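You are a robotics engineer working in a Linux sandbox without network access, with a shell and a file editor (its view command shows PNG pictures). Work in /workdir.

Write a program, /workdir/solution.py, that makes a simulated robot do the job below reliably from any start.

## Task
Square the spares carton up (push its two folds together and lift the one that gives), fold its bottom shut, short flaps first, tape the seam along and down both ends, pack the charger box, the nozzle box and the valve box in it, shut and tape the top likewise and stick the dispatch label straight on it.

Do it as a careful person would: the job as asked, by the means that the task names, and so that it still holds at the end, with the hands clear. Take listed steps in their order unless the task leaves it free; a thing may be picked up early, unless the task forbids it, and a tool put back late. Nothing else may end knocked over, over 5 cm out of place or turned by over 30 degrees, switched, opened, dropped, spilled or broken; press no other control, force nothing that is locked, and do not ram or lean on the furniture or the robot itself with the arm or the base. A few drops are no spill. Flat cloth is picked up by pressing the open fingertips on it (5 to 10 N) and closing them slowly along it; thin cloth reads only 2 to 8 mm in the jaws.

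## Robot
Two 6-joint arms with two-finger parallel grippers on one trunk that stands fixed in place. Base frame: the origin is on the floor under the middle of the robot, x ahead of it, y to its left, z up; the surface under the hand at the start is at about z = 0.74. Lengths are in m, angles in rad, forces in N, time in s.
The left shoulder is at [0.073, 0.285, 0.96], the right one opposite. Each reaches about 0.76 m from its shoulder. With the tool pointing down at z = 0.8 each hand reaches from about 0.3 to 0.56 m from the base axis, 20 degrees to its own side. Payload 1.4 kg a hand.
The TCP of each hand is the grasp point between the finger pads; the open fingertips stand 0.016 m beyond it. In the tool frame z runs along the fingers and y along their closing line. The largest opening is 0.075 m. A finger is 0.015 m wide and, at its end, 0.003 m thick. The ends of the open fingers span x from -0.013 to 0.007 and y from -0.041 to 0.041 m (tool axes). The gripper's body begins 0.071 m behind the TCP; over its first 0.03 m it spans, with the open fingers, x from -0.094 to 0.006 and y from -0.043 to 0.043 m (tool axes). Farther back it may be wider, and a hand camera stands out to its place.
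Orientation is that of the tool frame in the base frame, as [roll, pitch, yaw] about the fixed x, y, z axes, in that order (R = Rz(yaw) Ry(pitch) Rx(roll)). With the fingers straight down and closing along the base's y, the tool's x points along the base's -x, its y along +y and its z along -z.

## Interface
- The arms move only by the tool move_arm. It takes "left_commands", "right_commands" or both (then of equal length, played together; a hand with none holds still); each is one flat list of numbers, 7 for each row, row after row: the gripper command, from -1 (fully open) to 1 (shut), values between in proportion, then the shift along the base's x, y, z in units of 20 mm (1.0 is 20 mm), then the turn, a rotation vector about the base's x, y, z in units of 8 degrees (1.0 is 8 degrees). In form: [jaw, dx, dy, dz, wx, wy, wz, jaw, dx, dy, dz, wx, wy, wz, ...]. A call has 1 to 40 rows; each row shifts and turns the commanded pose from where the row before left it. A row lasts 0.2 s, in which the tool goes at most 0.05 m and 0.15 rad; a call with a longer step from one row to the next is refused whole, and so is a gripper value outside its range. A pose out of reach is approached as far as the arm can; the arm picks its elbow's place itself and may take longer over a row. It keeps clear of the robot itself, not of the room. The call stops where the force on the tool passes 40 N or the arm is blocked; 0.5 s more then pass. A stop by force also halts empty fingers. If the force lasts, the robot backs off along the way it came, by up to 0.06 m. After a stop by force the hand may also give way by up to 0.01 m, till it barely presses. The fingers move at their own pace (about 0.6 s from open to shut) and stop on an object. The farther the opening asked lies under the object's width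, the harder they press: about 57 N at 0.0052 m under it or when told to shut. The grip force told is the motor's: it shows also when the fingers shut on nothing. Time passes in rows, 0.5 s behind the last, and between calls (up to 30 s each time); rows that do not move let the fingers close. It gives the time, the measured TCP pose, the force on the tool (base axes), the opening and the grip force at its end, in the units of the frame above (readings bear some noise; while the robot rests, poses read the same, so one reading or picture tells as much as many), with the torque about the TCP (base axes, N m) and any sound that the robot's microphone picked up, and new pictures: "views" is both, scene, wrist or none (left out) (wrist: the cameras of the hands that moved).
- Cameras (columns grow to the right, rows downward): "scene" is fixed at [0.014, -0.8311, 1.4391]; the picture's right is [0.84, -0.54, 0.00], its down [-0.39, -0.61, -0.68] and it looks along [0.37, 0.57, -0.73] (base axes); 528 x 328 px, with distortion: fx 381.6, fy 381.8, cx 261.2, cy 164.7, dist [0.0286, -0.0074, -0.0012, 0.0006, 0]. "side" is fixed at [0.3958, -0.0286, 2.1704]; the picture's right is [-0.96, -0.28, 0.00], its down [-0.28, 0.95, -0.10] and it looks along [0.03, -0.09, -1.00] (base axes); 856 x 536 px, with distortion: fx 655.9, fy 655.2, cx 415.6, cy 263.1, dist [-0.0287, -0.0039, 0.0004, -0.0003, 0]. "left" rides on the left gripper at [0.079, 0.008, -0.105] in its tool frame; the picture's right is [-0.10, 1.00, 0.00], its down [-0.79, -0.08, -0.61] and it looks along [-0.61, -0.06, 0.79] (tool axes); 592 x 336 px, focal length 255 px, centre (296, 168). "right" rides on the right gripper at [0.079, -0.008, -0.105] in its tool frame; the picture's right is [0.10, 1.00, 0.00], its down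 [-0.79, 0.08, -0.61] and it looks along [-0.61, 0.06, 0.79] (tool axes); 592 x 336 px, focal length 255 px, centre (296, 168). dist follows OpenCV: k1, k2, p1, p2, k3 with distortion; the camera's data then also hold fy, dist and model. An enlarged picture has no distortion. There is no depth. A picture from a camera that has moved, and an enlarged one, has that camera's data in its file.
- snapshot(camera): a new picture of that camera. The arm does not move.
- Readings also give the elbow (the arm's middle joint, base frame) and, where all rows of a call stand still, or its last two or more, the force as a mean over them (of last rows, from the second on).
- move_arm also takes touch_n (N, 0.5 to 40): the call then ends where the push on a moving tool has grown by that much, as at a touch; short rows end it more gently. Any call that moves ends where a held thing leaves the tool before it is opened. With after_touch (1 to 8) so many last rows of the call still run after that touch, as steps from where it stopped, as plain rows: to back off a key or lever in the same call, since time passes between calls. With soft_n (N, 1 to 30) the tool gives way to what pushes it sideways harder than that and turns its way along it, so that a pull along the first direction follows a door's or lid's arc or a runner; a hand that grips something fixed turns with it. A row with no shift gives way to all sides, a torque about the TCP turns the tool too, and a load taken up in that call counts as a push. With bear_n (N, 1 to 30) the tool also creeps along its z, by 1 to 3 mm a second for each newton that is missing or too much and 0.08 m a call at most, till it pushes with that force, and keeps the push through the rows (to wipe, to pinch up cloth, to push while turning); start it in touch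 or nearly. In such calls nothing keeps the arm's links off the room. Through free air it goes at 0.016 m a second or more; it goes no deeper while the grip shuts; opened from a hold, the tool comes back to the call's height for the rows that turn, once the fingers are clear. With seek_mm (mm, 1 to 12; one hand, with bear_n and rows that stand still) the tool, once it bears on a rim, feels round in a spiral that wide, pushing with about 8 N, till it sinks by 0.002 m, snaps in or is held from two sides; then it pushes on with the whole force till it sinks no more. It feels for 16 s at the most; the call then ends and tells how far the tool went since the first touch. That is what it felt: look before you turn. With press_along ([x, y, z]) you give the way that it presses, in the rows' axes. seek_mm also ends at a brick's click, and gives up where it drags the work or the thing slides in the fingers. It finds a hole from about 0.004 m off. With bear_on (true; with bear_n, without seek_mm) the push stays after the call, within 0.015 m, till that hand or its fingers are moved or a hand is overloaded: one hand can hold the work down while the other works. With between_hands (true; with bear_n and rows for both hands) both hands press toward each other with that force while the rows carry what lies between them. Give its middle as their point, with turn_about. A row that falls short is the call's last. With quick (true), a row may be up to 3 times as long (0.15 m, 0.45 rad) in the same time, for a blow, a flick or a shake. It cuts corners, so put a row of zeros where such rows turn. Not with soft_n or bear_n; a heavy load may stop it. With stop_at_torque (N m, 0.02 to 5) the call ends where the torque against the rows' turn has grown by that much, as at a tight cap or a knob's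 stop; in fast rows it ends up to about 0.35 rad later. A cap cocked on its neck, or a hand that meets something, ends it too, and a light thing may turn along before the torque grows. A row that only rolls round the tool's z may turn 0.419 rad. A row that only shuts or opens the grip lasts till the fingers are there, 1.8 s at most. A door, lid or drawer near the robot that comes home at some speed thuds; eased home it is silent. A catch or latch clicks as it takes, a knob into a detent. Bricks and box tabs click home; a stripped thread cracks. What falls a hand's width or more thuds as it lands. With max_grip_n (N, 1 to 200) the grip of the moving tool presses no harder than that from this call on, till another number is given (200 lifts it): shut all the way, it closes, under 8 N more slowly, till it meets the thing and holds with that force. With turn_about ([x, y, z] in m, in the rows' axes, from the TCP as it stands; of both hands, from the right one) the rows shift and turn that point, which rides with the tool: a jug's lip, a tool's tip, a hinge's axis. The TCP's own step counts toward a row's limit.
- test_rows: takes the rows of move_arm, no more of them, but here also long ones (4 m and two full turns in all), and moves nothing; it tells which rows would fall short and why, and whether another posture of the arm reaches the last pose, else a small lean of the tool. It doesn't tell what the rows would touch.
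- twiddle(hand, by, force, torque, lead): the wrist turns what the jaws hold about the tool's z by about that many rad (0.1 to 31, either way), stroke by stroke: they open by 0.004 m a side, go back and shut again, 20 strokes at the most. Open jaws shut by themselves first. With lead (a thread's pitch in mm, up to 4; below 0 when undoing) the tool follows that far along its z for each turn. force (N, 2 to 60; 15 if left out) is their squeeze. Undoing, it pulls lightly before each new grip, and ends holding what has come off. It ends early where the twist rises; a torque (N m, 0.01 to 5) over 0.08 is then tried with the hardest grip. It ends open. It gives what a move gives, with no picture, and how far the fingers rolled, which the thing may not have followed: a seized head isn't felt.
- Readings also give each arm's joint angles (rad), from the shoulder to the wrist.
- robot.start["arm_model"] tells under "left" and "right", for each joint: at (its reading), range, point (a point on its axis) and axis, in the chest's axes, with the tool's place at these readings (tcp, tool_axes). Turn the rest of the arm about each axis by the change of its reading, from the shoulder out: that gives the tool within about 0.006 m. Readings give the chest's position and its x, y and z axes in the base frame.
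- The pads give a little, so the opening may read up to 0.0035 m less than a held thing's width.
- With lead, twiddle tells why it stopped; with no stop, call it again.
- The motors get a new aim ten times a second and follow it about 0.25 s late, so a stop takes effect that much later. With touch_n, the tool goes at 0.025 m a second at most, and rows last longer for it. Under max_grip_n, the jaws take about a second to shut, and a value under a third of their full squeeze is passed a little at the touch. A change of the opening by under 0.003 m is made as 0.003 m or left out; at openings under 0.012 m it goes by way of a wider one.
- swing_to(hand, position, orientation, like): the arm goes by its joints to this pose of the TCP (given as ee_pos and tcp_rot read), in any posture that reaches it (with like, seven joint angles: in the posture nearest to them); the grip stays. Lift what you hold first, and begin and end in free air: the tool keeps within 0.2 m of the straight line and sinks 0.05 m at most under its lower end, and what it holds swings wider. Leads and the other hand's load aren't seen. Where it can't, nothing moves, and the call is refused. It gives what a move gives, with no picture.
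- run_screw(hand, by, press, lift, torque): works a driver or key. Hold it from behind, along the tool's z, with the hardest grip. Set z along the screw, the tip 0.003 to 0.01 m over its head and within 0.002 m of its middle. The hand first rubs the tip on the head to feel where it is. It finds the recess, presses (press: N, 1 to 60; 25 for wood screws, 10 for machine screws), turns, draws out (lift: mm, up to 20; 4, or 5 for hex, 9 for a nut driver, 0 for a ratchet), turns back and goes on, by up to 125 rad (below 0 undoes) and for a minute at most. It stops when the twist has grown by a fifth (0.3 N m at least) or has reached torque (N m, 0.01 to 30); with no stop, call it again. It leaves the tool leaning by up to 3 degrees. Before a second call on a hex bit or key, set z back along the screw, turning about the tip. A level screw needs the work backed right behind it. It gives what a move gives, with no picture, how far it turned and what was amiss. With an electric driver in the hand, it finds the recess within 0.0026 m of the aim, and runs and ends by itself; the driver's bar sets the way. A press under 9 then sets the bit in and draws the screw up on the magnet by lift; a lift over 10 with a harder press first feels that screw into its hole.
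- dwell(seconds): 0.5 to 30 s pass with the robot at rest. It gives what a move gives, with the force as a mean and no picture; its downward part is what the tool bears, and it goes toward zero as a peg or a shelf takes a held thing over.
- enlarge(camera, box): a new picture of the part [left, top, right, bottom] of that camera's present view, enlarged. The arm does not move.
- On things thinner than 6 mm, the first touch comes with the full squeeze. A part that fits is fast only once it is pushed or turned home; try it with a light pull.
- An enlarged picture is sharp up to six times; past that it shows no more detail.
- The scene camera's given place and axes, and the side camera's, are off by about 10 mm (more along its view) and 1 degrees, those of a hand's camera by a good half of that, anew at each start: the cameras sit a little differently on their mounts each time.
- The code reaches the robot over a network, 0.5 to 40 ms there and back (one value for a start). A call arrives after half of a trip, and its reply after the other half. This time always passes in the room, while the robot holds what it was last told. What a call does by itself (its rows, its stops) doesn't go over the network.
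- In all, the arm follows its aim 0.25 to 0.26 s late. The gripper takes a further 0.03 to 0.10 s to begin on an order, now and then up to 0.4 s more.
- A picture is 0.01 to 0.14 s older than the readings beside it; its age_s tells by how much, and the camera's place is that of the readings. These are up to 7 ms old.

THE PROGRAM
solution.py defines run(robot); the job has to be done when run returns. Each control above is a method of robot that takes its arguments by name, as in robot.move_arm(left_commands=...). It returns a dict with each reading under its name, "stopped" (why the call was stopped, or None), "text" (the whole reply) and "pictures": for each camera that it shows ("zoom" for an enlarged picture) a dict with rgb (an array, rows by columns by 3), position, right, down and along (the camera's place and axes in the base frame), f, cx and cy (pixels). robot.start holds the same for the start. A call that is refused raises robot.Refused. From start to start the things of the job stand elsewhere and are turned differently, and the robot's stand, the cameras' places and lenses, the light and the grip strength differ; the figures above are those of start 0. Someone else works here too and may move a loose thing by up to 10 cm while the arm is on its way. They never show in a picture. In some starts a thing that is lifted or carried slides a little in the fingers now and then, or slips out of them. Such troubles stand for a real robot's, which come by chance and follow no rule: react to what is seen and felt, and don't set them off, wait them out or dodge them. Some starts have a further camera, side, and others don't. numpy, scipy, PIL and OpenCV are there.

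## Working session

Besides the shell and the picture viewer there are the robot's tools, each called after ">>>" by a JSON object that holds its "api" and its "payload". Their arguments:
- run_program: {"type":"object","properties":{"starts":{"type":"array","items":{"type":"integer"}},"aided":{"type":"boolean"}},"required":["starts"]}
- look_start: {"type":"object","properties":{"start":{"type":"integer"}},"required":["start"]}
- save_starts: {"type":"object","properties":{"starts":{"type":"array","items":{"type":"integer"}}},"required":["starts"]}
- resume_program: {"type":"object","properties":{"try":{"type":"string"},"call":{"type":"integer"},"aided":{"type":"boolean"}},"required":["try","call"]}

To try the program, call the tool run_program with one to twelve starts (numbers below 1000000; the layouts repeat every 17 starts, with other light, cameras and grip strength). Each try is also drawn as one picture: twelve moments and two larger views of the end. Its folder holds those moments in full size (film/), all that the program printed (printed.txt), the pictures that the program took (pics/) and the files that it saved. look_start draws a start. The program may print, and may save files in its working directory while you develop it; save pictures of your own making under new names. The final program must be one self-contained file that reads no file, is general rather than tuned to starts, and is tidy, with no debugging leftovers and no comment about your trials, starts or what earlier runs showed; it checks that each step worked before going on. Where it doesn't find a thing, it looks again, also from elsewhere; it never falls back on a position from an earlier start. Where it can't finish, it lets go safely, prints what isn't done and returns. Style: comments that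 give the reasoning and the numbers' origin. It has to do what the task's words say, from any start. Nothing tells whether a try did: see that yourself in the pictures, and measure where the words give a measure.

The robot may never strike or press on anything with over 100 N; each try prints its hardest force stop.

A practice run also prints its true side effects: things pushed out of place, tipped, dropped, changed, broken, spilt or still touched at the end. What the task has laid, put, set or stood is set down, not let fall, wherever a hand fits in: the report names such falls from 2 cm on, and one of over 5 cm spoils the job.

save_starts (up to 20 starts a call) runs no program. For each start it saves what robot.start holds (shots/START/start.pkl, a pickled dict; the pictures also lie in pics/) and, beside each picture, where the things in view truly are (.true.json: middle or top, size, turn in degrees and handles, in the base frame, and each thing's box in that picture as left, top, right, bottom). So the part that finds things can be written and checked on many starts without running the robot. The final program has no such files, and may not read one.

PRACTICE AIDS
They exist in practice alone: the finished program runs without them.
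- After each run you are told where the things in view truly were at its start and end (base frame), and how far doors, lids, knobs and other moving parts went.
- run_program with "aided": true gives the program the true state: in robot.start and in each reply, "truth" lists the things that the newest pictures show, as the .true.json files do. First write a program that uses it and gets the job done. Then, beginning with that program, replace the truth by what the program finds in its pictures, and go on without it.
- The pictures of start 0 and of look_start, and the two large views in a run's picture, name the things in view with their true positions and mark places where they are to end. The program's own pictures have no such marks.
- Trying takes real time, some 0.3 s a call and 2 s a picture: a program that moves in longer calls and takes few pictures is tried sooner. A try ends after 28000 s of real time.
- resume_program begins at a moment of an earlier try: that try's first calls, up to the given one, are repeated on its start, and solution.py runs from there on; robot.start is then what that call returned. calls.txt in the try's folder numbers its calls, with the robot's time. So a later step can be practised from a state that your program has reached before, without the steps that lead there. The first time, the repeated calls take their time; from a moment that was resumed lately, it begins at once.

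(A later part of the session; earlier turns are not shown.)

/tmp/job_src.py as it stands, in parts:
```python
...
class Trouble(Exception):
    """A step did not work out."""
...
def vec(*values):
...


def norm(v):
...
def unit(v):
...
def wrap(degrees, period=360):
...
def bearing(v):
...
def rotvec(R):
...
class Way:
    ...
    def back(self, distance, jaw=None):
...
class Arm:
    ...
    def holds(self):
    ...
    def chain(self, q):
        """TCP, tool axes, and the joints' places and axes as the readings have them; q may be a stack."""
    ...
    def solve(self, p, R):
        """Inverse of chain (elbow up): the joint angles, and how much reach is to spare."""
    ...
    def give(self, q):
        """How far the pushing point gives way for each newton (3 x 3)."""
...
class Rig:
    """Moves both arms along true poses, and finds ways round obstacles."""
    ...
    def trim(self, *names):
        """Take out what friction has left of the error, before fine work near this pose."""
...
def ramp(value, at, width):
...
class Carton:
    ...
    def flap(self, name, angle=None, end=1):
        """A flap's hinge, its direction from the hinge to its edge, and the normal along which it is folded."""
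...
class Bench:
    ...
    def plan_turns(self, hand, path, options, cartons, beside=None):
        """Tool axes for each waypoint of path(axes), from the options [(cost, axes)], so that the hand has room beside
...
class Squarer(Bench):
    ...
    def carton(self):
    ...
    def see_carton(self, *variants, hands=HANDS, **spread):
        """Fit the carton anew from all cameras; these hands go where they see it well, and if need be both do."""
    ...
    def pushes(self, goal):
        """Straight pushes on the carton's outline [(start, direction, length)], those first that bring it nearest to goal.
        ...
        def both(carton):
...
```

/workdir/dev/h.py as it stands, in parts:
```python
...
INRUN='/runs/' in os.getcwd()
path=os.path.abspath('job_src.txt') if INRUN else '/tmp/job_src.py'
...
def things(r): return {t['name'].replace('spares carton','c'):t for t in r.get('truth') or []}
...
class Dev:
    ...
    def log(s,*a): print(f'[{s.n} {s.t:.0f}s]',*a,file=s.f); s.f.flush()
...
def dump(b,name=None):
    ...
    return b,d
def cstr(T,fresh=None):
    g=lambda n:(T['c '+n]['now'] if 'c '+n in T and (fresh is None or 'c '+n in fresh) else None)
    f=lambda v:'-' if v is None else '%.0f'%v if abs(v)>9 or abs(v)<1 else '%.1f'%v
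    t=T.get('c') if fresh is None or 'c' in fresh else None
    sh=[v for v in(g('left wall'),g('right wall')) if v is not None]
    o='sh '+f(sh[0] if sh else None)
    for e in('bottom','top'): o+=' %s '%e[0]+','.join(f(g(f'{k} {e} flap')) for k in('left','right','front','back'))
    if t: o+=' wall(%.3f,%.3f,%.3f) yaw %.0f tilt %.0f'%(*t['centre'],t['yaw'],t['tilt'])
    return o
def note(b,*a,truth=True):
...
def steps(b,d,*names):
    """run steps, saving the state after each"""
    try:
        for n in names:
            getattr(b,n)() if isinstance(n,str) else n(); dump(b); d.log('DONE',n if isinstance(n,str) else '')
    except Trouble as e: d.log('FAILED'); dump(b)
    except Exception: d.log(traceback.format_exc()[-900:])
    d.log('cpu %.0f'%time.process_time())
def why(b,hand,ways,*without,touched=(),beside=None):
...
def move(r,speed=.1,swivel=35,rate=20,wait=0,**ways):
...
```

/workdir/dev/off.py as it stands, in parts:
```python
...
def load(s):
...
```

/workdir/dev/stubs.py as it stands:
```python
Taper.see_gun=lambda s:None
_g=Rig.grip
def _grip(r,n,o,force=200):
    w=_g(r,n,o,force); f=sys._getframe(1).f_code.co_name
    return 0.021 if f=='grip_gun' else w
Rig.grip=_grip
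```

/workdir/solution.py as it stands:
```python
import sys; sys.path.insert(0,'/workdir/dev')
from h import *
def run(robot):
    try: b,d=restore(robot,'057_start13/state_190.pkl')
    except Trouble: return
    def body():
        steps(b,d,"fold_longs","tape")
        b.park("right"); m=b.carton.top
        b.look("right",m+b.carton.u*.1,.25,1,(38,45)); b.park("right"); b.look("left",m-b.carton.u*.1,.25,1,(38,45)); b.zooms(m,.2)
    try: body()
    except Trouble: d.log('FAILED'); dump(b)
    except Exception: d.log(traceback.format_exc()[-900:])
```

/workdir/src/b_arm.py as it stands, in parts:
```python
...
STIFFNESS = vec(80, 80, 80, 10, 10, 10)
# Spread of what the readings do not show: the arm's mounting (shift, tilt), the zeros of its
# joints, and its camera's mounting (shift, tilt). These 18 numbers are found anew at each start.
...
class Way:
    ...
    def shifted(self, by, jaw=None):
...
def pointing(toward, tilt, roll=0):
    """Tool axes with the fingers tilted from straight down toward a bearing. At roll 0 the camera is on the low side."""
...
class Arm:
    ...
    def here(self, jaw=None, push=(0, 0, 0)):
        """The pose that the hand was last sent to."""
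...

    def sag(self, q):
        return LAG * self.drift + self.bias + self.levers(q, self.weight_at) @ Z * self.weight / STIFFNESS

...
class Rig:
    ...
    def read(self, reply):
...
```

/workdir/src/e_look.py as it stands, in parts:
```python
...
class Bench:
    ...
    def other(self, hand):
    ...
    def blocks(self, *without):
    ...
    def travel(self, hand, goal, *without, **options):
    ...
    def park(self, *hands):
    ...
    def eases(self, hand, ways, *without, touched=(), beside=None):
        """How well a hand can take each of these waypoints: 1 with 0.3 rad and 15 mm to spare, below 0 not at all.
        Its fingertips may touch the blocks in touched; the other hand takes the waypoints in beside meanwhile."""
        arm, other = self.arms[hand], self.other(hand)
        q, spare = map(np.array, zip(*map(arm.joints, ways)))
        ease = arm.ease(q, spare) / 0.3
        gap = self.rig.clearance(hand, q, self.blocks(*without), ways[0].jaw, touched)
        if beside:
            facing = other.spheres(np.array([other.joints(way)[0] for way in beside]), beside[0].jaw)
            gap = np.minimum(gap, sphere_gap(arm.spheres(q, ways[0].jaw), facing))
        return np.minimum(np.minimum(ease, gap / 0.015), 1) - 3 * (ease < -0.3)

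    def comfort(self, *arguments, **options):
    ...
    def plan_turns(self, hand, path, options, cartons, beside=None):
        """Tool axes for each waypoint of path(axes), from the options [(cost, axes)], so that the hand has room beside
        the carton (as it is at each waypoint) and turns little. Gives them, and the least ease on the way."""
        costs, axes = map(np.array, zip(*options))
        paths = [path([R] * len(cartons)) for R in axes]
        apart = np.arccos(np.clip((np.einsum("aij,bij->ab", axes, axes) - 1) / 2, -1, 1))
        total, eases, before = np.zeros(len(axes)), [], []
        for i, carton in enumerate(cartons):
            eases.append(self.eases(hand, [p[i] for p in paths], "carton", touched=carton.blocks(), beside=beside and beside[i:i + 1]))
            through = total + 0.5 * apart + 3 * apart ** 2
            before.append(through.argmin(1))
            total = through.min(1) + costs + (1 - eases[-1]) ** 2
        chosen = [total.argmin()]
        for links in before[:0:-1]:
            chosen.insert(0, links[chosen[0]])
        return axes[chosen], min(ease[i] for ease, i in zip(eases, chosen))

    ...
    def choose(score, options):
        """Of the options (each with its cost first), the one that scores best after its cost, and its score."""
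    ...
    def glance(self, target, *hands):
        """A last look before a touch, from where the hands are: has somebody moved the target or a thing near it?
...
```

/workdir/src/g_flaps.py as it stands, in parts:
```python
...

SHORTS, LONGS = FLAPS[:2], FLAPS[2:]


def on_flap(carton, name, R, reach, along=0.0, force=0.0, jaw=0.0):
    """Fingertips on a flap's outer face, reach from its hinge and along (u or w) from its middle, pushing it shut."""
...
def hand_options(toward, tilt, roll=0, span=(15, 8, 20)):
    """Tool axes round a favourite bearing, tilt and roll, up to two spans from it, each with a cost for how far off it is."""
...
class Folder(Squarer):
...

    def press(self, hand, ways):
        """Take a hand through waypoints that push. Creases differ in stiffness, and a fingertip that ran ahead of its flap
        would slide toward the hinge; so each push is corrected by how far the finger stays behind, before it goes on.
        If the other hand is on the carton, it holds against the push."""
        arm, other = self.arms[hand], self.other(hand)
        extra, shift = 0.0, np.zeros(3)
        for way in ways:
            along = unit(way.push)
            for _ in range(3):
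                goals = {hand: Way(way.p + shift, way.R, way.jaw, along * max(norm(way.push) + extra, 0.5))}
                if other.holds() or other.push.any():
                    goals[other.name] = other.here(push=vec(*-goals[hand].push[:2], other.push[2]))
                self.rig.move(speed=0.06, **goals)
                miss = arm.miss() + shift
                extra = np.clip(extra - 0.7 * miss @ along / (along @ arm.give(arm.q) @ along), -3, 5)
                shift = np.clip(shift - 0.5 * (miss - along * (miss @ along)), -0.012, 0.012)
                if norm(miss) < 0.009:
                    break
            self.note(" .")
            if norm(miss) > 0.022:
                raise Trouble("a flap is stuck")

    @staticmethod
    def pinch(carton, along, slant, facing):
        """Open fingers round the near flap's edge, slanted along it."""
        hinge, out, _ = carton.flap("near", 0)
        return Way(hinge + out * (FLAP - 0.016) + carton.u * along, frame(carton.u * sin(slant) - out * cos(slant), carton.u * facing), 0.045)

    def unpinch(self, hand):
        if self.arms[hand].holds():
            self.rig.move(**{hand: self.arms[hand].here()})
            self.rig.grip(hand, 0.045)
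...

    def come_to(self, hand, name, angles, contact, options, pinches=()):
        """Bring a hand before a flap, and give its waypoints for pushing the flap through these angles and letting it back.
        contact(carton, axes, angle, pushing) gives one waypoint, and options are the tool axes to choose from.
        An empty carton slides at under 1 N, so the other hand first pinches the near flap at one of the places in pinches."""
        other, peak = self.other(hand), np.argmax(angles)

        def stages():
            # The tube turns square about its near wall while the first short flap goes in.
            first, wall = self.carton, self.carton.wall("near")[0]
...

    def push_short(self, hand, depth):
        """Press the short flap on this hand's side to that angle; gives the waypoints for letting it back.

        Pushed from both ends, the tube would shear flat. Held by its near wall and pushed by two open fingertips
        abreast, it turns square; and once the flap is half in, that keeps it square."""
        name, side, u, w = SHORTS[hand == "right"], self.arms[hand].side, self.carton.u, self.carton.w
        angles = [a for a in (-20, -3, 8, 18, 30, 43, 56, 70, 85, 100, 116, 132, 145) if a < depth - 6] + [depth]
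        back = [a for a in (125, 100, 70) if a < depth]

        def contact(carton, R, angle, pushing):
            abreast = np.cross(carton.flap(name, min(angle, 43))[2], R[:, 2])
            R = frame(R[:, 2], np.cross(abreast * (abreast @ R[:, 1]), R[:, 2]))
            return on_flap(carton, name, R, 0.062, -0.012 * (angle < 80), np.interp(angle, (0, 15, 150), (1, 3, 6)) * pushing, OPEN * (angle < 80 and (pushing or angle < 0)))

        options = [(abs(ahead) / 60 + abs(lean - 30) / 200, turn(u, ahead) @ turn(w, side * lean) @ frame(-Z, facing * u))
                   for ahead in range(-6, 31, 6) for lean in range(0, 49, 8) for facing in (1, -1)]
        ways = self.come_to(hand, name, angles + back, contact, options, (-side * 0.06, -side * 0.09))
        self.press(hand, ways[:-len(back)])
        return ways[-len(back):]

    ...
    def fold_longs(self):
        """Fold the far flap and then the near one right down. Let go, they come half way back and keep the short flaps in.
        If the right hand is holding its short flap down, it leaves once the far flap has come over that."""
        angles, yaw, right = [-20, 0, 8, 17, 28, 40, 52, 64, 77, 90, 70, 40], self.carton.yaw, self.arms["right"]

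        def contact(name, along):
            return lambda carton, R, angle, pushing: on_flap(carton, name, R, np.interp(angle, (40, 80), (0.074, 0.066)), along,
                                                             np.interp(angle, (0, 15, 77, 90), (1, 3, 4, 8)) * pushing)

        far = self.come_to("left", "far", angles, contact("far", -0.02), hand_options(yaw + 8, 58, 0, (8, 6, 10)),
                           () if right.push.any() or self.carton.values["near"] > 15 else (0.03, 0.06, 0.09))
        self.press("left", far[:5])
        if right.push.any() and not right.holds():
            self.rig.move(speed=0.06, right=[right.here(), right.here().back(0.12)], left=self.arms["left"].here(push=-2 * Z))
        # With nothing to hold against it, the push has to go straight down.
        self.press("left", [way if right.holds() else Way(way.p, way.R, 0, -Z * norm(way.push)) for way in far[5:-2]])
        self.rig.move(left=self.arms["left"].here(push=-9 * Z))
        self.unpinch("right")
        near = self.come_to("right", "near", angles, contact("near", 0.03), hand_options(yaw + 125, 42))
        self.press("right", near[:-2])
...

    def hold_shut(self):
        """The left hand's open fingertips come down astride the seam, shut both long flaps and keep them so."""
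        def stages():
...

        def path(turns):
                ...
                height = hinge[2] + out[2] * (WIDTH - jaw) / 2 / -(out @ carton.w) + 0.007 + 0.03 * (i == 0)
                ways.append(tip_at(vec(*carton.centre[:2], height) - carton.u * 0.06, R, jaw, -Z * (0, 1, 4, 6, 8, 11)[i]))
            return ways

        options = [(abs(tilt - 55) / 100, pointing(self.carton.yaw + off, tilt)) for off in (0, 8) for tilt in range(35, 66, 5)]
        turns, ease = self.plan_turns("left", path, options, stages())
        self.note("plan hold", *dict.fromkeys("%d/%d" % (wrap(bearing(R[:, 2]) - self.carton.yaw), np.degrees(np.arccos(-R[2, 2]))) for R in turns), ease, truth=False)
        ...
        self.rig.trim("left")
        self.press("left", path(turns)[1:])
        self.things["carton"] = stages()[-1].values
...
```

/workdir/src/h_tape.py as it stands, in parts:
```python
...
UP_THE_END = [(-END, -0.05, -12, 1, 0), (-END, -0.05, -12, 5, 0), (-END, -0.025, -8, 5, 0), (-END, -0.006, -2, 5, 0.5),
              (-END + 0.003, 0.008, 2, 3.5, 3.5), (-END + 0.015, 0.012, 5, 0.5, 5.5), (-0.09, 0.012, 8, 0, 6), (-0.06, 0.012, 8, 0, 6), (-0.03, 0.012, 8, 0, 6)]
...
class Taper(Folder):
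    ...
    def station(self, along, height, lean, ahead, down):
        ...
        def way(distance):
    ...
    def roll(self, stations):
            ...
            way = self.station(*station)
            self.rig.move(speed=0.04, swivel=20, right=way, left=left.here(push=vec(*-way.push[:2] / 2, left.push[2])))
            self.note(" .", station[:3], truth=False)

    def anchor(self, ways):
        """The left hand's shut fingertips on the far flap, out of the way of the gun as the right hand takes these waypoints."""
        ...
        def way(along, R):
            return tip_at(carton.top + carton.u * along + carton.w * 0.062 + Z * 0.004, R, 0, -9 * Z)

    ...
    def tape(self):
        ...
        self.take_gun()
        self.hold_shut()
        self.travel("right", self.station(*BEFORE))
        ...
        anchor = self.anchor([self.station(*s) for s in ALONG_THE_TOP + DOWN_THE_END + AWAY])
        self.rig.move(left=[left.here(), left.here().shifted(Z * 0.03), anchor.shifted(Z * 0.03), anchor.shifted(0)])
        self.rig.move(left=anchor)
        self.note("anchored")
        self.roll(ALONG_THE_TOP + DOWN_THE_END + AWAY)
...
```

>>> {"api": "resume_program", "payload": {"try": "057_start13", "call": 190, "aided": true}}

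```text
start 13: the program ran to its end; ended at 259 s after 39 calls; force stops 0; side effects: spares carton front bottom is still touched; picture: runs/059_start13/film.png
truly, at the start (base frame, m): spares carton middle [0.416, -0.183, 0.742], turned -78.0 degrees; charger box middle [0.542, 0.272, 0.76], turned 33.0 degrees; spares carton inside top [0.373, -0.193, 0.828], turned -78.0 degrees; nozzle box middle [0.34, 0.076, 0.756], turned -5.0 degrees; valve box middle [0.349, 0.194, 0.758], turned 171.0 degrees; dispatch label middle [0.598, 0.122, 0.815], turned -84.0 degrees; spares carton left bottom flap middle [0.321, -0.168, 0.749], turned to 0.0 degrees (shut 90.0, open 0.0); spares carton front bottom flap middle [0.325, -0.203, 0.742], turned to 0.0 degrees (shut 90.0, open 0.0); spares carton left wall middle [0.409, -0.149, 0.749], turned to 2.0 degrees (shut 90.0, open 0.0); spares carton left top flap middle [0.497, -0.13, 0.749], turned to 0.0 degrees (shut 90.0, open 0.0); spares carton back bottom flap middle [0.36, -0.369, 0.752], turned to 0.0 degrees (shut 90.0, open 0.0); spares carton front top flap middle [0.508, -0.164, 0.742], turned to 0.0 degrees (shut 90.0, open 0.0); spares carton back wall middle [0.452, -0.349, 0.752], turned to 178.0 degrees (shut 90.0, open 0.0); spares carton right bottom flap middle [0.371, -0.403, 0.745], turned to -0.0 degrees (shut 90.0, open 0.0); spares carton right wall middle [0.459, -0.384, 0.745], turned to 2.0 degrees (shut 90.0, open 0.0); spares carton back top flap middle [0.543, -0.33, 0.752], turned to 0.0 degrees (shut 90.0, open 0.0)
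truly, at the end (base frame, m): spares carton middle [0.31, -0.368, 1.001], turned 163.0 degrees; charger box middle [0.542, 0.272, 0.76], turned 33.0 degrees; spares carton inside top [0.257, -0.447, 1.024], turned 163.0 degrees; nozzle box middle [0.34, 0.076, 0.756], turned -5.0 degrees; valve box middle [0.349, 0.194, 0.758], turned 171.0 degrees; dispatch label middle [0.598, 0.122, 0.815], turned -84.0 degrees; spares carton front bottom flap middle [0.241, -0.352, 1.062], turned to -4.6 degrees (shut 90.0, open 0.0); spares carton right bottom flap middle [0.204, -0.431, 0.968], turned to 86.8 degrees (shut 90.0, open 0.0); spares carton right wall middle [0.213, -0.429, 0.904], turned to 90.0 degrees (shut 90.0, open 0.0); spares carton back bottom flap middle [0.216, -0.497, 1.045], turned to 44.4 degrees (shut 90.0, open 0.0); spares carton left bottom flap middle [0.305, -0.462, 1.085], turned to 89.7 degrees (shut 90.0, open 0.0); spares carton back wall middle [0.27, -0.537, 0.99], turned to 90.0 degrees (shut 90.0, open 0.0); spares carton right top flap middle [0.28, -0.441, 0.845], turned to 0.3 degrees (shut 90.0, open 0.0); spares carton front top flap middle [0.379, -0.382, 0.939], turned to 0.9 degrees (shut 90.0, open 0.0); spares carton left wall middle [0.367, -0.477, 1.087], turned to 90.0 degrees (shut 90.0, open 0.0); spares carton back top flap middle [0.34, -0.549, 0.929], turned to 1.3 degrees (shut 90.0, open 0.0)
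truly, parts that move: spares carton left bottom flap turns from 90 (shut) to 0 (open) degrees: 0 at the start, 0 to 90.4 on the way, 89.7 at the end; spares carton front bottom flap turns from 90 (shut) to 0 (open) degrees: 0 at the start, -6.6 to 1.2 on the way, -4.6 at the end; spares carton left wall turns from 90 (shut) to 0 (open) degrees: 2 at the start, 2 to 90.5 on the way, 90 at the end; spares carton left top flap turns from 90 (shut) to 0 (open) degrees: 0 at the start, 0 to 1.2 on the way, 1.2 at the end; spares carton back bottom flap turns from 90 (shut) to 0 (open) degrees: 0 at the start, -9.6 to 86.1 on the way, 44.4 at the end; spares carton front top flap turns from 90 (shut) to 0 (open) degrees: 0 at the start, 0 to 2.5 on the way, 0.9 at the end; spares carton back wall turns from 90 (shut) to 0 (open) degrees: 178 at the start, 89.5 to 178 on the way, 90 at the end; spares carton right bottom flap turns from 90 (shut) to 0 (open) degrees: -0 at the start, -0 to 89.5 on the way, 86.8 at the end
```

```bash
cd /workdir; dev/M . 120 200
```

```text
== 059_start13
[190 201s] plan left 8/52 8/58 0.764 | |
[190 201s] pinch [0.09, 20, 1] 0.866 | |
[197 217s] glance carton 92 88 near 0 far -12 x 0.383 y -0.187 yaw -68 shear 88 (0.57 250) | sh 88 b 90,87,-0,-10 0.308,-0.217 yaw -67
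. sh 88 b 90,87,0,-6.5 0.307,-0.218 yaw -66 | l [0 -1 -12] [-2 1 2] r [2 0 0] [1 0 0]
. sh 88 b 90,87,1,-2.1 0.308,-0.218 yaw -65 | l [-1 -5 -9] [-3 1 2] r [4 1 0] [2 1 0]
. sh 88 b 90,87,1,10 0.308,-0.217 yaw -65 | l [-6 -8 -11] [-4 2 2] r [5 2 0] [2 1 0]
. sh 90 b 90,87,1,16 0.308,-0.218 yaw -65 | l [-1 -2 -10] [-3 1 1] r [5 1 1] [1 1 0]
. sh 90 b 90,87,1.1,21 0.305,-0.219 yaw -64 | l [6 -1 -6] [-4 1 0] r [3 1 0] [2 1 0]
. sh 89 b 90,87,1.2,33 0.305,-0.219 yaw -64 | l [9 -4 4] [-5 1 -2] r [3 1 0] [2 1 0]
. sh 89 b 90,88,1.2,46 0.305,-0.219 yaw -64 | l [10 -5 5] [-6 3 -4] r [3 1 0] [2 1 0]
. sh 89 b 90,89,1.2,74 0.305,-0.219 yaw -64 | l [2 1 -5] [-3 1 -5] r [3 1 0] [1 0 0]
[221 235s] trouble: a move was stopped: stopped in row 2 (left hand): the arm was blocked; the commanded pose is now the measured ['fold_longs:1646', 'press:1538', 'move:382', 'play:351']
[221 235s] FAILED
[221 235s] cpu 2
```

```bash
cd /workdir; cat > /tmp/g.py <<'E'
import sys; sys.path.insert(0,'dev')
from fake import *
import h
D,n,T=pickle.load(open('runs/059_start13/state_221.pkl','rb'))
a=D['arms']['left']; print(a.give(a.q)*1e3, a.q)
D,n,T=pickle.load(open('runs/058_start13/state_231.pkl','rb'))
a=D['arms']['left']; print(a.give(a.q)*1e3, a.command[0]-a.chain(a.q)[0], a.push, norm(rotvec(a.command[1]@a.chain(a.q)[1].T)))
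E
python /tmp/g.py; sed -n '219,222p' runs/059_start13/calls.txt | cut -c1-900
```

```text
[[ 6.448  1.944  2.732]
 [ 1.944  4.561 -3.807]
 [ 2.732 -3.807 10.422]] [ 0.918  0.45   1.707 -0.087  1.466 -0.066]
[[ 6.094  1.43   2.943]
 [ 1.43   4.953 -3.931]
 [ 2.943 -3.931  9.22 ]] [-0.045  0.035 -0.076] [  0.   0. -10.] 0.30628849533678254
219 233.4 s move_arm
220 233.4 s snapshot
221 234.8 s move_arm
222 242.4 s move_arm
```

```bash
cd /workdir; python - <<'E'
s=open('src/e_look.py').read()
s=s.replace('''        ease = arm.ease(q, spare) / 0.3
''','''        strain = norm([arm.give(posture) @ way.push for posture, way in zip(q, ways)])
        ease = np.minimum(arm.ease(q, spare) / 0.3, 1 - (strain - 0.7 * STRAIN) / STRAIN * 1.5)
''')
open('src/e_look.py','w').write(s)
s=open('src/b_arm.py').read()
s=s.replace('''# Spread of what''','''STRAIN = 0.085                  # a tool that stays 0.1 m behind its command counts as blocked
# Spread of what''')
s=s.replace('''    def sag(self, q):''','''    def bearable(self, push):
        """The push, cut down to what the soft joints can keep up."""
        return push / max(norm(self.give(self.aim) @ push) / STRAIN, 1)

    def sag(self, q):''')
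open('src/b_arm.py','w').write(s)
s=open('src/g_flaps.py').read()
s=s.replace('''way.jaw, along * max(norm(way.push) + extra, 0.5))}''','''way.jaw, arm.bearable(along * max(norm(way.push) + extra, 0.5)))}''')
s=s.replace('''push=vec(*-goals[hand].push[:2], other.push[2]))''','''push=other.bearable(vec(*-goals[hand].push[:2], other.push[2])))''')
s=s.replace('''self.arms["left"].here(push=-9 * Z))''','''left.here(push=left.bearable(-9 * Z)))''')
s=s.replace('''left=self.arms["left"].here(push=-2 * Z)''','''left=left.here(push=-2 * Z)''')
s=s.replace('''        angles, yaw, right = [-20, 0, 8, 17, 28, 40, 52, 64, 77, 90, 70, 40], self.carton.yaw, self.arms["right"]''','''        angles, yaw, (left, right) = [-20, 0, 8, 17, 28, 40, 52, 64, 77, 90, 70, 40], self.carton.yaw, self.arms.values()''')
s=s.replace("hand_options(yaw + 8, 58, 0, (8, 6, 10))","hand_options(yaw + 8, 50, 0, (8, 7, 10))")
s=s.replace("(abs(tilt - 55) / 100, pointing(self.carton.yaw + off, tilt)) for off in (0, 8) for tilt in range(35, 66, 5)]","(tilt / 300, pointing(self.carton.yaw + off, tilt)) for off in (0, 8) for tilt in range(25, 66, 5)]")
open('src/g_flaps.py','w').write(s)
s=open('src/h_tape.py').read()
s=s.replace('''left.here(push=vec(*-way.push[:2] / 2, left.push[2])))''','''left.here(push=left.bearable(vec(*-way.push[:2] / 2, -10))))''')
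s=s.replace('''        self.rig.move(left=anchor)
''','')
s=s.replace('''anchor.shifted(Z * 0.03), anchor.shifted(0)])''','''anchor.shifted(Z * 0.03), anchor.shifted(0), anchor])''')
s=s.replace("R, 0, -9 * Z)","R, 0, -7 * Z)")
open('src/h_tape.py','w').write(s)
s=open('dev/h.py').read()
s=s.replace('''    except Trouble as e: d.log('FAILED'); dump(b)
    except Exception: d.log(traceback.format_exc()[-900:])
    d.log('cpu %.0f'%time.process_time())''','''    finally: d.log('cpu %.0f'%time.process_time())''')
open('dev/h.py','w').write(s)
E
python dev/dry.py | grep -v '\] \+\. ' | cut -c1-150
```

```text
[190 0s] plan left 8/50 0.591 |  |
[190 0s] pinch [0.09, 20, -1] 0.848 |  |
[209 0s] plan right 125/42 1.0 |  | l miss[0 0 0] felt[ 0  0 -8]
[224 0s] DONE fold_longs
[227 0s] shift gun [-0.08  0.04 50.  ] 1.0 |  |
[227 0s] shifting -0.08 [0.423 0.    0.906] 1.0 |  |
[244 0s] plan hold 8/34 8/29 0.725 |  |
[263 0s] up |  | l miss[0 0 0] felt[  0   0 -10] r miss[0 0 0] felt[ 0  0 -6]
[263 0s] anchor -0.07 -28.0 0.34 |  | l miss[0 0 0] felt[  0   0 -10] r miss[0 0 0] felt[ 0  0 -6]
[264 0s] anchored |  | l miss[0 0 0] felt[ 0  0 -7] r miss[0 0 0] felt[ 0  0 -6]
[280 0s] taped |  |
[289 0s] DONE tape
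[289 0s] cpu 7
sim 200
```

```bash
cd /workdir; python - <<'E'
s=open('src/g_flaps.py').read()
s=s.replace('''    def hold_shut(self):
        """The left hand's open fingertips come down astride the seam, shut both long flaps and keep them so."""''','''    def hold_shut(self, beside):
        """The left hand's open fingertips come down astride the seam, shut both long flaps and keep them so.
        It leaves room for the right hand to come to the waypoint beside."""''')
s=s.replace('''self.plan_turns("left", path, options, stages())''','''self.plan_turns("left", path, options, stages(), [self.arms["right"].here(0)] * 5 + [beside])''')
s=s.replace("carton.u * 0.06, R, jaw","carton.u * 0.07, R, jaw")
open('src/g_flaps.py','w').write(s)
s=open('src/h_tape.py').read()
s=s.replace("self.hold_shut()","self.hold_shut(self.station(*UP_THE_END[-1]))")
open('src/h_tape.py','w').write(s)
E
python dev/dry.py | grep -v '\] \+\. ' | cut -c1-150 | grep -i "hold\|troub\|DONE"
```

```text
[224 0s] DONE fold_longs
[244 0s] plan hold 8/34 8/29 8/25 0.892 |  |
[289 0s] DONE tape
```

>>> {"api": "resume_program", "payload": {"try": "057_start13", "call": 190, "aided": true}}

```text
start 13: the program ran to its end; ended at 240 s after 32 calls; force stops 0; side effects: spares carton back bottom is still touched; spares carton front bottom is still touched; picture: runs/060_start13/film.png
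truly, at the start (base frame, m): spares carton middle [0.416, -0.183, 0.742], turned -78.0 degrees; charger box middle [0.542, 0.272, 0.76], turned 33.0 degrees; spares carton inside top [0.373, -0.193, 0.828], turned -78.0 degrees; nozzle box middle [0.34, 0.076, 0.756], turned -5.0 degrees; valve box middle [0.349, 0.194, 0.758], turned 171.0 degrees; dispatch label middle [0.598, 0.122, 0.815], turned -84.0 degrees; spares carton left bottom flap middle [0.321, -0.168, 0.749], turned to 0.0 degrees (shut 90.0, open 0.0); spares carton front bottom flap middle [0.325, -0.203, 0.742], turned to 0.0 degrees (shut 90.0, open 0.0); spares carton left wall middle [0.409, -0.149, 0.749], turned to 2.0 degrees (shut 90.0, open 0.0); spares carton left top flap middle [0.497, -0.13, 0.749], turned to 0.0 degrees (shut 90.0, open 0.0); spares carton back bottom flap middle [0.36, -0.369, 0.752], turned to 0.0 degrees (shut 90.0, open 0.0); spares carton front top flap middle [0.508, -0.164, 0.742], turned to 0.0 degrees (shut 90.0, open 0.0); spares carton back wall middle [0.452, -0.349, 0.752], turned to 178.0 degrees (shut 90.0, open 0.0); spares carton right bottom flap middle [0.371, -0.403, 0.745], turned to -0.0 degrees (shut 90.0, open 0.0); spares carton right wall middle [0.459, -0.384, 0.745], turned to 2.0 degrees (shut 90.0, open 0.0); spares carton back top flap middle [0.543, -0.33, 0.752], turned to 0.0 degrees (shut 90.0, open 0.0)
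truly, at the end (base frame, m): spares carton middle [0.308, -0.219, 0.876], turned -64.0 degrees; charger box middle [0.542, 0.272, 0.76], turned 33.0 degrees; spares carton inside top [0.386, -0.181, 0.921], turned -64.0 degrees; nozzle box middle [0.34, 0.076, 0.756], turned -5.0 degrees; valve box middle [0.349, 0.194, 0.758], turned 171.0 degrees; dispatch label middle [0.598, 0.122, 0.815], turned -84.0 degrees; spares carton left bottom flap middle [0.352, -0.112, 0.923], turned to 90.4 degrees (shut 90.0, open 0.0); spares carton back bottom flap middle [0.427, -0.164, 0.928], turned to 89.4 degrees (shut 90.0, open 0.0); spares carton front bottom flap middle [0.308, -0.219, 0.97], turned to -0.1 degrees (shut 90.0, open 0.0); spares carton back wall middle [0.466, -0.146, 0.876], turned to 90.9 degrees (shut 90.0, open 0.0); spares carton left wall middle [0.334, -0.073, 0.876], turned to 89.1 degrees (shut 90.0, open 0.0); spares carton right bottom flap middle [0.422, -0.253, 0.923], turned to 89.7 degrees (shut 90.0, open 0.0); spares carton right wall middle [0.44, -0.292, 0.876], turned to 89.1 degrees (shut 90.0, open 0.0); spares carton left top flap middle [0.334, -0.073, 0.787], turned to 1.2 degrees (shut 90.0, open 0.0); spares carton back top flap middle [0.464, -0.146, 0.783], turned to 2.0 degrees (shut 90.0, open 0.0); spares carton front top flap middle [0.309, -0.219, 0.783], turned to 1.3 degrees (shut 90.0, open 0.0)
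truly, parts that move: spares carton left bottom flap turns from 90 (shut) to 0 (open) degrees: 0 at the start, 0 to 90.4 on the way, 90.4 at the end; spares carton front bottom flap turns from 90 (shut) to 0 (open) degrees: 0 at the start, -0.4 to 0.9 on the way, -0.1 at the end; spares carton left wall turns from 90 (shut) to 0 (open) degrees: 2 at the start, 2 to 89.4 on the way, 89.1 at the end; spares carton left top flap turns from 90 (shut) to 0 (open) degrees: 0 at the start, 0 to 1.2 on the way, 1.2 at the end; spares carton back bottom flap turns from 90 (shut) to 0 (open) degrees: 0 at the start, -9.6 to 89.4 on the way, 89.4 at the end; spares carton front top flap turns from 90 (shut) to 0 (open) degrees: 0 at the start, 0 to 3.4 on the way, 1.3 at the end; spares carton back wall turns from 90 (shut) to 0 (open) degrees: 178 at the start, 90.6 to 178 on the way, 90.9 at the end; spares carton right bottom flap turns from 90 (shut) to 0 (open) degrees: -0 at the start, -0 to 89.7 on the way, 89.7 at the end
```

```bash
cd /workdir; dev/M . 120 200
```

```text
== 060_start13
[190 201s] plan left 8/50 0.591 | |
[190 201s] pinch [0.09, 20, -1] 0.848 | |
[197 222s] glance carton 89 88 near -1 far -12 x 0.384 y -0.185 yaw -67 shear 88 (0.73 321) | sh 88 b 90,87,-0,-10 0.308,-0.217 yaw -67
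. sh 88 b 90,87,0,-6.9 0.309,-0.219 yaw -65 | l [-1 0 -14] [-3 2 2] r [2 1 -1] [1 0 0]
. sh 88 b 90,87,1,-3.2 0.308,-0.219 yaw -65 | l [-3 -3 -10] [-3 1 2] r [2 2 -1] [2 1 1]
. sh 88 b 90,87,1,3.9 0.307,-0.220 yaw -64 | l [-3 -4 -12] [-3 0 2] r [2 2 -1] [2 1 1]
. sh 89 b 90,87,1,14 0.307,-0.220 yaw -64 | l [-3 -3 -12] [-4 1 1] r [2 2 -1] [2 1 1]
. sh 89 b 90,87,1,19 0.306,-0.220 yaw -64 | l [4 2 -8] [-4 0 0] r [1 2 -1] [2 1 0]
. sh 89 b 90,87,1,27 0.305,-0.221 yaw -64 | l [10 2 5] [-5 -2 -4] r [1 2 -1] [3 1 1]
. sh 89 b 90,88,1,48 0.304,-0.221 yaw -64 | l [11 3 -4] [-6 0 -4] r [1 2 -1] [3 1 1]
. sh 89 b 90,90,-0,89 0.308,-0.219 yaw -64 | l [-21 9 -21] [1 -2 -4] r [2 2 -1] [1 0 1]
[222 240s] trouble: a flap is stuck ['fold_longs:1652', 'press:1552']
[222 240s] cpu 3
[222 240s] FAILED
```

```bash
cd /workdir; python - <<'E'
s=open('src/g_flaps.py').read()
s=s.replace('''            if norm(miss) > 0.022:
''','''            if miss @ along < -0.022:
''')
open('src/g_flaps.py','w').write(s)
s=open('dev/h.py').read()
s=s.replace('''def cstr(T,fresh=None):''','''JLOG=[]
_call=Rig.call
def call(r,control,**k):
    o=_call(r,control,**k)
    if control=='move_arm' and INRUN:
        for a in r.arms.values():
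            if a.name+'_commands' in k: JLOG.append((r.robot.n,a.name,a.solve(*a.command)[0],a.q,a.aim,a.drift.copy(),a.bias.copy(),a.push,a.weight,sys._getframe(2).f_code.co_name))
        if len(JLOG)%20<2: pickle.dump(JLOG,open('joints.pkl','wb'))
    return o
Rig.call=call
def cstr(T,fresh=None):''')
open('dev/h.py','w').write(s)
E
```

```text
(no output)
```

>>> {"api": "resume_program", "payload": {"try": "057_start13", "call": 190, "aided": true}}

```text
start 13: the program ran to its end; ended at 327 s after 101 calls; force stops 0; side effects: spares gun is still touched; picture: runs/061_start13/film.png
truly, at the start (base frame, m): spares carton middle [0.416, -0.183, 0.742], turned -78.0 degrees; charger box middle [0.542, 0.272, 0.76], turned 33.0 degrees; spares carton inside top [0.373, -0.193, 0.828], turned -78.0 degrees; nozzle box middle [0.34, 0.076, 0.756], turned -5.0 degrees; valve box middle [0.349, 0.194, 0.758], turned 171.0 degrees; dispatch label middle [0.598, 0.122, 0.815], turned -84.0 degrees; spares carton left bottom flap middle [0.321, -0.168, 0.749], turned to 0.0 degrees (shut 90.0, open 0.0); spares carton front bottom flap middle [0.325, -0.203, 0.742], turned to 0.0 degrees (shut 90.0, open 0.0); spares carton left wall middle [0.409, -0.149, 0.749], turned to 2.0 degrees (shut 90.0, open 0.0); spares carton left top flap middle [0.497, -0.13, 0.749], turned to 0.0 degrees (shut 90.0, open 0.0); spares carton back bottom flap middle [0.36, -0.369, 0.752], turned to 0.0 degrees (shut 90.0, open 0.0); spares carton front top flap middle [0.508, -0.164, 0.742], turned to 0.0 degrees (shut 90.0, open 0.0); spares carton back wall middle [0.452, -0.349, 0.752], turned to 178.0 degrees (shut 90.0, open 0.0); spares carton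 right bottom flap middle [0.371, -0.403, 0.745], turned to -0.0 degrees (shut 90.0, open 0.0); spares carton right wall middle [0.459, -0.384, 0.745], turned to 2.0 degrees (shut 90.0, open 0.0); spares carton back top flap middle [0.543, -0.33, 0.752], turned to 0.0 degrees (shut 90.0, open 0.0)
truly, at the end (base frame, m): spares carton middle [0.346, -0.2, 0.876], turned -55.0 degrees; charger box middle [0.542, 0.272, 0.76], turned 33.0 degrees; spares carton inside top [0.416, -0.15, 0.921], turned -55.0 degrees; nozzle box middle [0.34, 0.076, 0.756], turned -5.0 degrees; valve box middle [0.349, 0.194, 0.758], turned 171.0 degrees; dispatch label middle [0.598, 0.122, 0.815], turned -84.0 degrees; red tape gun middle [0.479, -0.56, 0.826], turned 46.0 degrees; spares carton right top flap middle [0.489, -0.252, 0.787], turned to 0.3 degrees (shut 90.0, open 0.0); spares carton right wall middle [0.489, -0.252, 0.876], turned to 87.7 degrees (shut 90.0, open 0.0); spares carton right bottom flap middle [0.465, -0.216, 0.924], turned to 89.4 degrees (shut 90.0, open 0.0); spares carton front top flap middle [0.345, -0.2, 0.783], turned to -0.4 degrees (shut 90.0, open 0.0); spares carton front bottom flap middle [0.346, -0.199, 0.97], turned to 1.3 degrees (shut 90.0, open 0.0)
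truly, parts that move: spares carton left bottom flap turns from 90 (shut) to 0 (open) degrees: 0 at the start, 0 to 116.5 on the way, 92.7 at the end; spares carton front bottom flap turns from 90 (shut) to 0 (open) degrees: 0 at the start, -0.4 to 5.5 on the way, 1.3 at the end; spares carton left wall turns from 90 (shut) to 0 (open) degrees: 2 at the start, 2 to 89.8 on the way, 87.7 at the end; spares carton left top flap turns from 90 (shut) to 0 (open) degrees: 0 at the start, 0 to 1.2 on the way, 1.2 at the end; spares carton back bottom flap turns from 90 (shut) to 0 (open) degrees: 0 at the start, -9.6 to 90.3 on the way, 53.4 at the end; spares carton front top flap turns from 90 (shut) to 0 (open) degrees: 0 at the start, -0.8 to 2.4 on the way, -0.4 at the end; spares carton back wall turns from 90 (shut) to 0 (open) degrees: 178 at the start, 90.2 to 178 on the way, 92.3 at the end; spares carton right bottom flap turns from 90 (shut) to 0 (open) degrees: -0 at the start, -0 to 90.2 on the way, 89.4 at the end
```

```bash
cd /workdir; dev/M . 120 200 | tail -n +9
```

```text
. sh 90 b 90,87,1,19 0.305,-0.219 yaw -64 | l [6 1 -7] [-4 0 0] r [1 2 -1] [2 1 1]
. sh 90 b 90,87,1,29 0.305,-0.220 yaw -64 | l [9 2 4] [-5 -1 -4] r [1 3 -1] [3 1 1]
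. sh 90 b 90,88,1,50 0.304,-0.220 yaw -64 | l [10 2 -5] [-6 1 -4] r [1 2 -1] [3 1 1]
. sh 90 b 90,89,1,76 0.304,-0.220 yaw -64 | l [4 3 -9] [-4 1 -5] r [0 2 -1] [1 0 1]
. sh 90 b 90,90,1,90 0.305,-0.220 yaw -64 | l [-6 3 -9] [0 0 -8] r [0 1 -1] [0 0 1]
[227 244s] plan right 124/42 0.99 | | l [-6 4 -9] [1 0 -8]
[232 252s] glance carton 89 88 near 0 far -6 x 0.377 y -0.182 yaw -64 shear 89 (0.41 156) | sh 90 b 90,90,0,90 0.305,-0.220 yaw -64
. sh 90 b 90,90,1,90 0.305,-0.220 yaw -64 | l [-9 2 -9] [0 -1 -8] r [3 1 -1] [-1 -1 2]
. sh 90 b 90,90,3.6,90 0.307,-0.218 yaw -64 | l [-11 0 -9] [0 -1 -8] r [1 0 -3] [1 0 1]
. sh 90 b 90,90,5.5,90 t -,0,-1,8.1 0.315,-0.215 yaw -64 | l [-16 -2 -9] [0 -1 -8] r [0 0 -4] [1 0 2]
. sh 88 b 96,90,3.1,80 t -,0,-1,8.5 wall(0.320,-0.203,0.888) yaw -65 tilt 94 | l [-21 4 -26] [0 0 -5] r [0 -1 -4] [1 1 0]
. sh 88 b 110,90,2.8,72 wall(0.327,-0.198,0.902) yaw -63 tilt 99 | l [-22 12 -38] [0 0 -4] r [-1 -1 -5] [1 0 0]
. sh 88 b 113,90,2.8,72 wall(0.336,-0.200,0.905) yaw -60 tilt 99 | l [-20 14 -39] [0 0 -3] r [-5 -3 -7] [1 1 0]
. sh 88 b 115,90,2.3,73 wall(0.345,-0.201,0.908) yaw -57 tilt 100 | l [-18 16 -39] [0 0 -3] r [-8 -4 -9] [1 1 -1]
. sh 88 b 116,90,1.7,73 t -,0,-1,5.6 wall(0.352,-0.199,0.909) yaw -55 tilt 100 | l [-14 19 -41] [0 0 -3] r [-9 -5 -7] [2 2 -2]
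. sh 88 b 112,90,4.9,70 t -,0,-1,10 wall(0.361,-0.193,0.889) yaw -51 tilt 95 | l [-12 24 -44] [0 -1 -3] r [-15 -12 -15] [2 3 -4]
[261 276s] see_carton carton 90 89 near 0 far 52 x 0.414 y -0.152 yaw -55 shear 88 (0.65 278) | sh 88 b 93,89,1.3,53 0.346,-0.200 yaw -55
[261 276s] DONE fold_longs
[267 289s] refresh gun x 0.552 y -0.593 yaw -6 (0.71 149) | gun 1,0,1(0.71 149)
[267 289s] shift gun [-0.08 0.04 50. ] 1.0 | |
[267 289s] shifting -0.08 [0.423 0. 0.906] 1.0 | |
[270 294s] glance gun x 0.555 y -0.595 yaw -7 (0.57 77) | gun 3,-2,-0(0.57 77)
[283 312s] refresh gun x 0.478 y -0.556 yaw 46 (0.62 140) | gun -2,4,1(0.62 140)
[286 320s] glance gun x 0.478 y -0.559 yaw 46 (0.82 93) | gun -2,0,1(0.82 93)
[291 327s] plan hold 8/65 8/54 8/45 8/34 8/29 -172.542 | |
[291 327s] trouble: the left arm cannot reach its goal ['tape:1849', 'hold_shut:1681', 'travel:944', 'travel:482']
[291 327s] cpu 9
[291 327s] FAILED
```

```bash
cd /workdir; python - <<'E'
s=open('src/g_flaps.py').read()
i=s.index('    def press(self'); j=s.index('    @staticmethod\n    def pinch')
s=s[:i]+'''    def press(self, **ways):
        """Take hands through waypoints that push. Creases differ in stiffness, and a fingertip that ran ahead of its flap
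        would slide toward the hinge; so each push is corrected by how far the finger stays behind, before it goes on.
        A hand that pinches the carton holds against the pushes."""
        extra, shift = dict.fromkeys(ways, 0.0), dict.fromkeys(ways, np.zeros(3))
        for stage in zip(*ways.values()):
            for _ in range(3):
                goals = {hand: Way(way.p + shift[hand], way.R, way.jaw, self.arms[hand].bearable(unit(way.push) * max(norm(way.push) + extra[hand], 0.5)))
                         for hand, way in zip(ways, stage)}
                against = -sum(way.push for way in goals.values()) * vec(1, 1, 0)
                self.rig.move(speed=0.06, **goals, **{hand: arm.here(push=against) for hand, arm in self.arms.items() if arm.holds() and hand not in ways and not arm.weight})
                misses, lags = {hand: self.arms[hand].miss() + shift[hand] for hand in ways}, []
                for hand, miss in misses.items():
                    arm, along = self.arms[hand], unit(goals[hand].push)
                    lags.append(-miss @ along)
                    extra[hand] = np.clip(extra[hand] + 0.7 * lags[-1] / (along @ arm.give(arm.q) @ along), -3, 5)
                    shift[hand] = np.clip(shift[hand] - 0.5 * (miss + along * lags[-1]), -0.012, 0.012)
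                if max(map(norm, misses.values())) < 0.009:
                    break
            self.note(" .")
            if max(lags) > 0.025:
                raise Trouble("a flap is stuck")

'''+s[j:]
i=s.index('    def come_to('); j=s.index('    def push_short(')
s=s[:i]+'''    def come_to(self, angles, pinch=False, **jobs):
        """Bring hands before their flaps, and give their waypoints for pushing the flaps through these angles and letting them back.
        A hand's job is its flap, contact(carton, axes, angle, pushing) that gives a waypoint, and the tool axes to choose from.
        An empty carton slides at under 1 N, so for a single push the other hand may first pinch the near flap."""
        peak, other = np.argmax(angles), self.other(next(iter(jobs)))

        def stages():
            # The tube turns square about its near wall while the first short flap goes in.
            first, wall = self.carton, self.carton.wall("near")[0]
            cartons = [first.but(shear=first.shear + (90 - first.shear) * ramp(i, 1.5, 2),
                                 **{name: a + first.values[name] * (1 - max(a, 0) / angles[peak]) * (i < peak) for name, _, _ in jobs.values()}) for i, a in enumerate(angles)]
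            return [c.but(**dict(zip("xy", c.centre + wall - c.wall("near")[0]))) for c in cartons]

        def path(hand, turns):
            return [jobs[hand][1](carton, R, a, 0 < i <= peak) for i, (carton, R, a) in enumerate(zip(cartons, turns, angles))]

        cartons, turns, goals = stages(), {}, {}
        beside = [other.here(0)] * 6 + [None] * len(angles) if other.push.any() else None
        for hand, (_, _, options) in jobs.items():
            turns[hand], ease = self.plan_turns(hand, lambda turns: path(hand, turns), options, cartons, beside)
            beside = path(hand, turns[hand])
            self.note("plan", hand, *dict.fromkeys("%d/%d" % (wrap(bearing(R[:, 2]) - self.carton.yaw), np.degrees(np.arccos(-R[2, 2]))) for R in turns[hand]), ease, truth=False)
            if ease < -0.5:
                raise Trouble(f"the {hand} hand has no room at the carton")
        if not other.push.any():
            self.park(hand)
        if pinch:
            grip, ease = self.choose(lambda *grip: self.comfort(other.name, [self.pinch(self.carton, *grip)] * len(angles), "carton", touched=self.carton.blocks(), beside=beside),
                                     [(0, other.side * along, -other.side * slant, facing) for along in (0.06, 0.09) for slant in range(-20, 61, 10) for facing in (1, -1)])
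            self.note("pinch", grip, ease, truth=False)
            self.travel(other.name, self.pinch(self.carton, *grip).back(0.05))
        for hand in jobs:
            self.travel(hand, path(hand, turns[hand])[0].back(0.02))
        self.glance("carton", *HANDS)
        cartons = stages()
        ways = {hand: path(hand, turns[hand]) for hand in jobs}
        self.rig.move(speed=0.06, **{hand: way[0] for hand, way in ways.items()}, **({other.name: self.pinch(self.carton, *grip)} if pinch else {}))
        self.rig.trim(*jobs)
        if pinch and self.rig.grip(other.name, 0) < 0.0012:
            raise Trouble("the near flap was missed")
        self.things["carton"] = cartons[peak].values
        return [way[1:] for way in ways.values()]

    def let_back(self, rests, **ways):
        """Hands let their flaps spring back to about the angles in rests, and leave."""
        self.rig.move(speed=0.06, **{hand: ways[hand] + [ways[hand][-1].back(0.04)] if hand in ways else arm.here() for hand, arm in self.arms.items()})
        self.things["carton"] = dict(self.carton.values, **rests)
        for hand in HANDS:
            self.unpinch(hand)
        self.see_carton(hands=[])

'''+s[j:]
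i=s.index('        ways = self.come_to(hand, name, angles + back'); j=s.index('    def hold_shut(')
s=s[:i]+'''        (ways,) = self.come_to(angles + back, pinch=True, **{hand: (name, contact, options)})
        self.press(**{hand: ways[:-len(back)]})
        return ways[-len(back):]

    def crease(self, hand):
        """Press a short flap far into the carton, so that it stays down: a crease keeps 0.65 of a bend beyond 15 degrees."""
        name = SHORTS[hand == "right"]
        self.let_back({name: 88}, **{hand: self.push_short(hand, 156 + 6 * (self.carton.values[name] > 60))})

    def long_job(self, hand):
        """The left hand works along the far flap, the right hand from in front of the near one."""
        name, yaw = LONGS[hand == "left"], self.carton.yaw

        def contact(carton, R, angle, pushing):
            return on_flap(carton, name, R, np.interp(carton.values[name], (40, 80), (0.074, 0.066)), self.arms[hand].side * 0.015,
                           np.interp(angle, (0, 15, 77, 90), (1, 3, 4, 7)) * pushing)

        return name, contact, hand_options(yaw + 8, 50, 0, (8, 7, 10)) if hand == "left" else hand_options(yaw + 125, 42)

    def fold_longs(self):
        """Fold both long flaps right down, at once so that the pushes cancel. Let go, they come half way back and keep the short flaps in."""
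        left, right = self.come_to(LONG_ANGLES, **{hand: self.long_job(hand) for hand in HANDS})
        self.press(left=left[:-2], right=right[:-2])
        self.rig.call("dwell", seconds=5)       # a crease that is held takes a little more set
        self.let_back(dict.fromkeys(LONGS, 50), left=left[-2:], right=right[-2:])

'''+s[j:]
s=s.replace('''SHORTS, LONGS = FLAPS[:2], FLAPS[2:]
''','''SHORTS, LONGS = FLAPS[:2], FLAPS[2:]
LONG_ANGLES = [-18, 0, 8, 17, 28, 40, 52, 64, 77, 90, 70, 35]
''')
s=s.replace('self.press("left", path(turns)[1:])','self.press(left=path(turns)[1:])')
s=s.replace('''    def hold_shut(self''','''    def shut(self):
        """Short flaps first, then the long ones, till those rest low enough for one hand to shut both."""
        for _ in range(3):
            if min(self.carton.values[name] for name in LONGS) < 45:
                self.fold_longs()

    def hold_shut(self''')
open('src/g_flaps.py','w').write(s)
s=open('src/e_look.py').read()
s=s.replace('''beside=beside and beside[i:i + 1]))''','''beside=beside and beside[i] and [beside[i]]))''')
open('src/e_look.py','w').write(s)
E
dev/R 057_start13/state_190 'steps(b,d,"shut","tape")
b.park("right"); m=b.carton.top
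b.look("right",m+b.carton.u*.1,.25,1,(38,45)); b.park("right"); b.look("left",m-b.carton.u*.1,.25,1,(38,45)); b.zooms(m,.2)'
python dev/dry.py | grep -v '\] \+\. ' | cut -c1-150
```

```text
[190 0s] plan left 8/50 0.766 |  |
[190 0s] plan right 125/42 125/50 1.0 |  |
[212 0s] DONE shut
[215 0s] shift gun [-0.08  0.04 50.  ] 1.0 |  |
[215 0s] shifting -0.08 [0.423 0.    0.906] 1.0 |  |
[232 0s] plan hold 8/34 8/29 8/25 0.892 |  |
[251 0s] up |  | l miss[0 0 0] felt[  0   0 -10] r miss[0 0 0] felt[ 0  0 -6]
[251 0s] anchor -0.07 -28.0 0.34 |  | l miss[0 0 0] felt[  0   0 -10] r miss[0 0 0] felt[ 0  0 -6]
[252 0s] anchored |  | l miss[0 0 0] felt[ 0  0 -7] r miss[0 0 0] felt[ 0  0 -6]
[268 0s] taped |  |
[277 0s] DONE tape
[277 0s] cpu 6
sim 178
```

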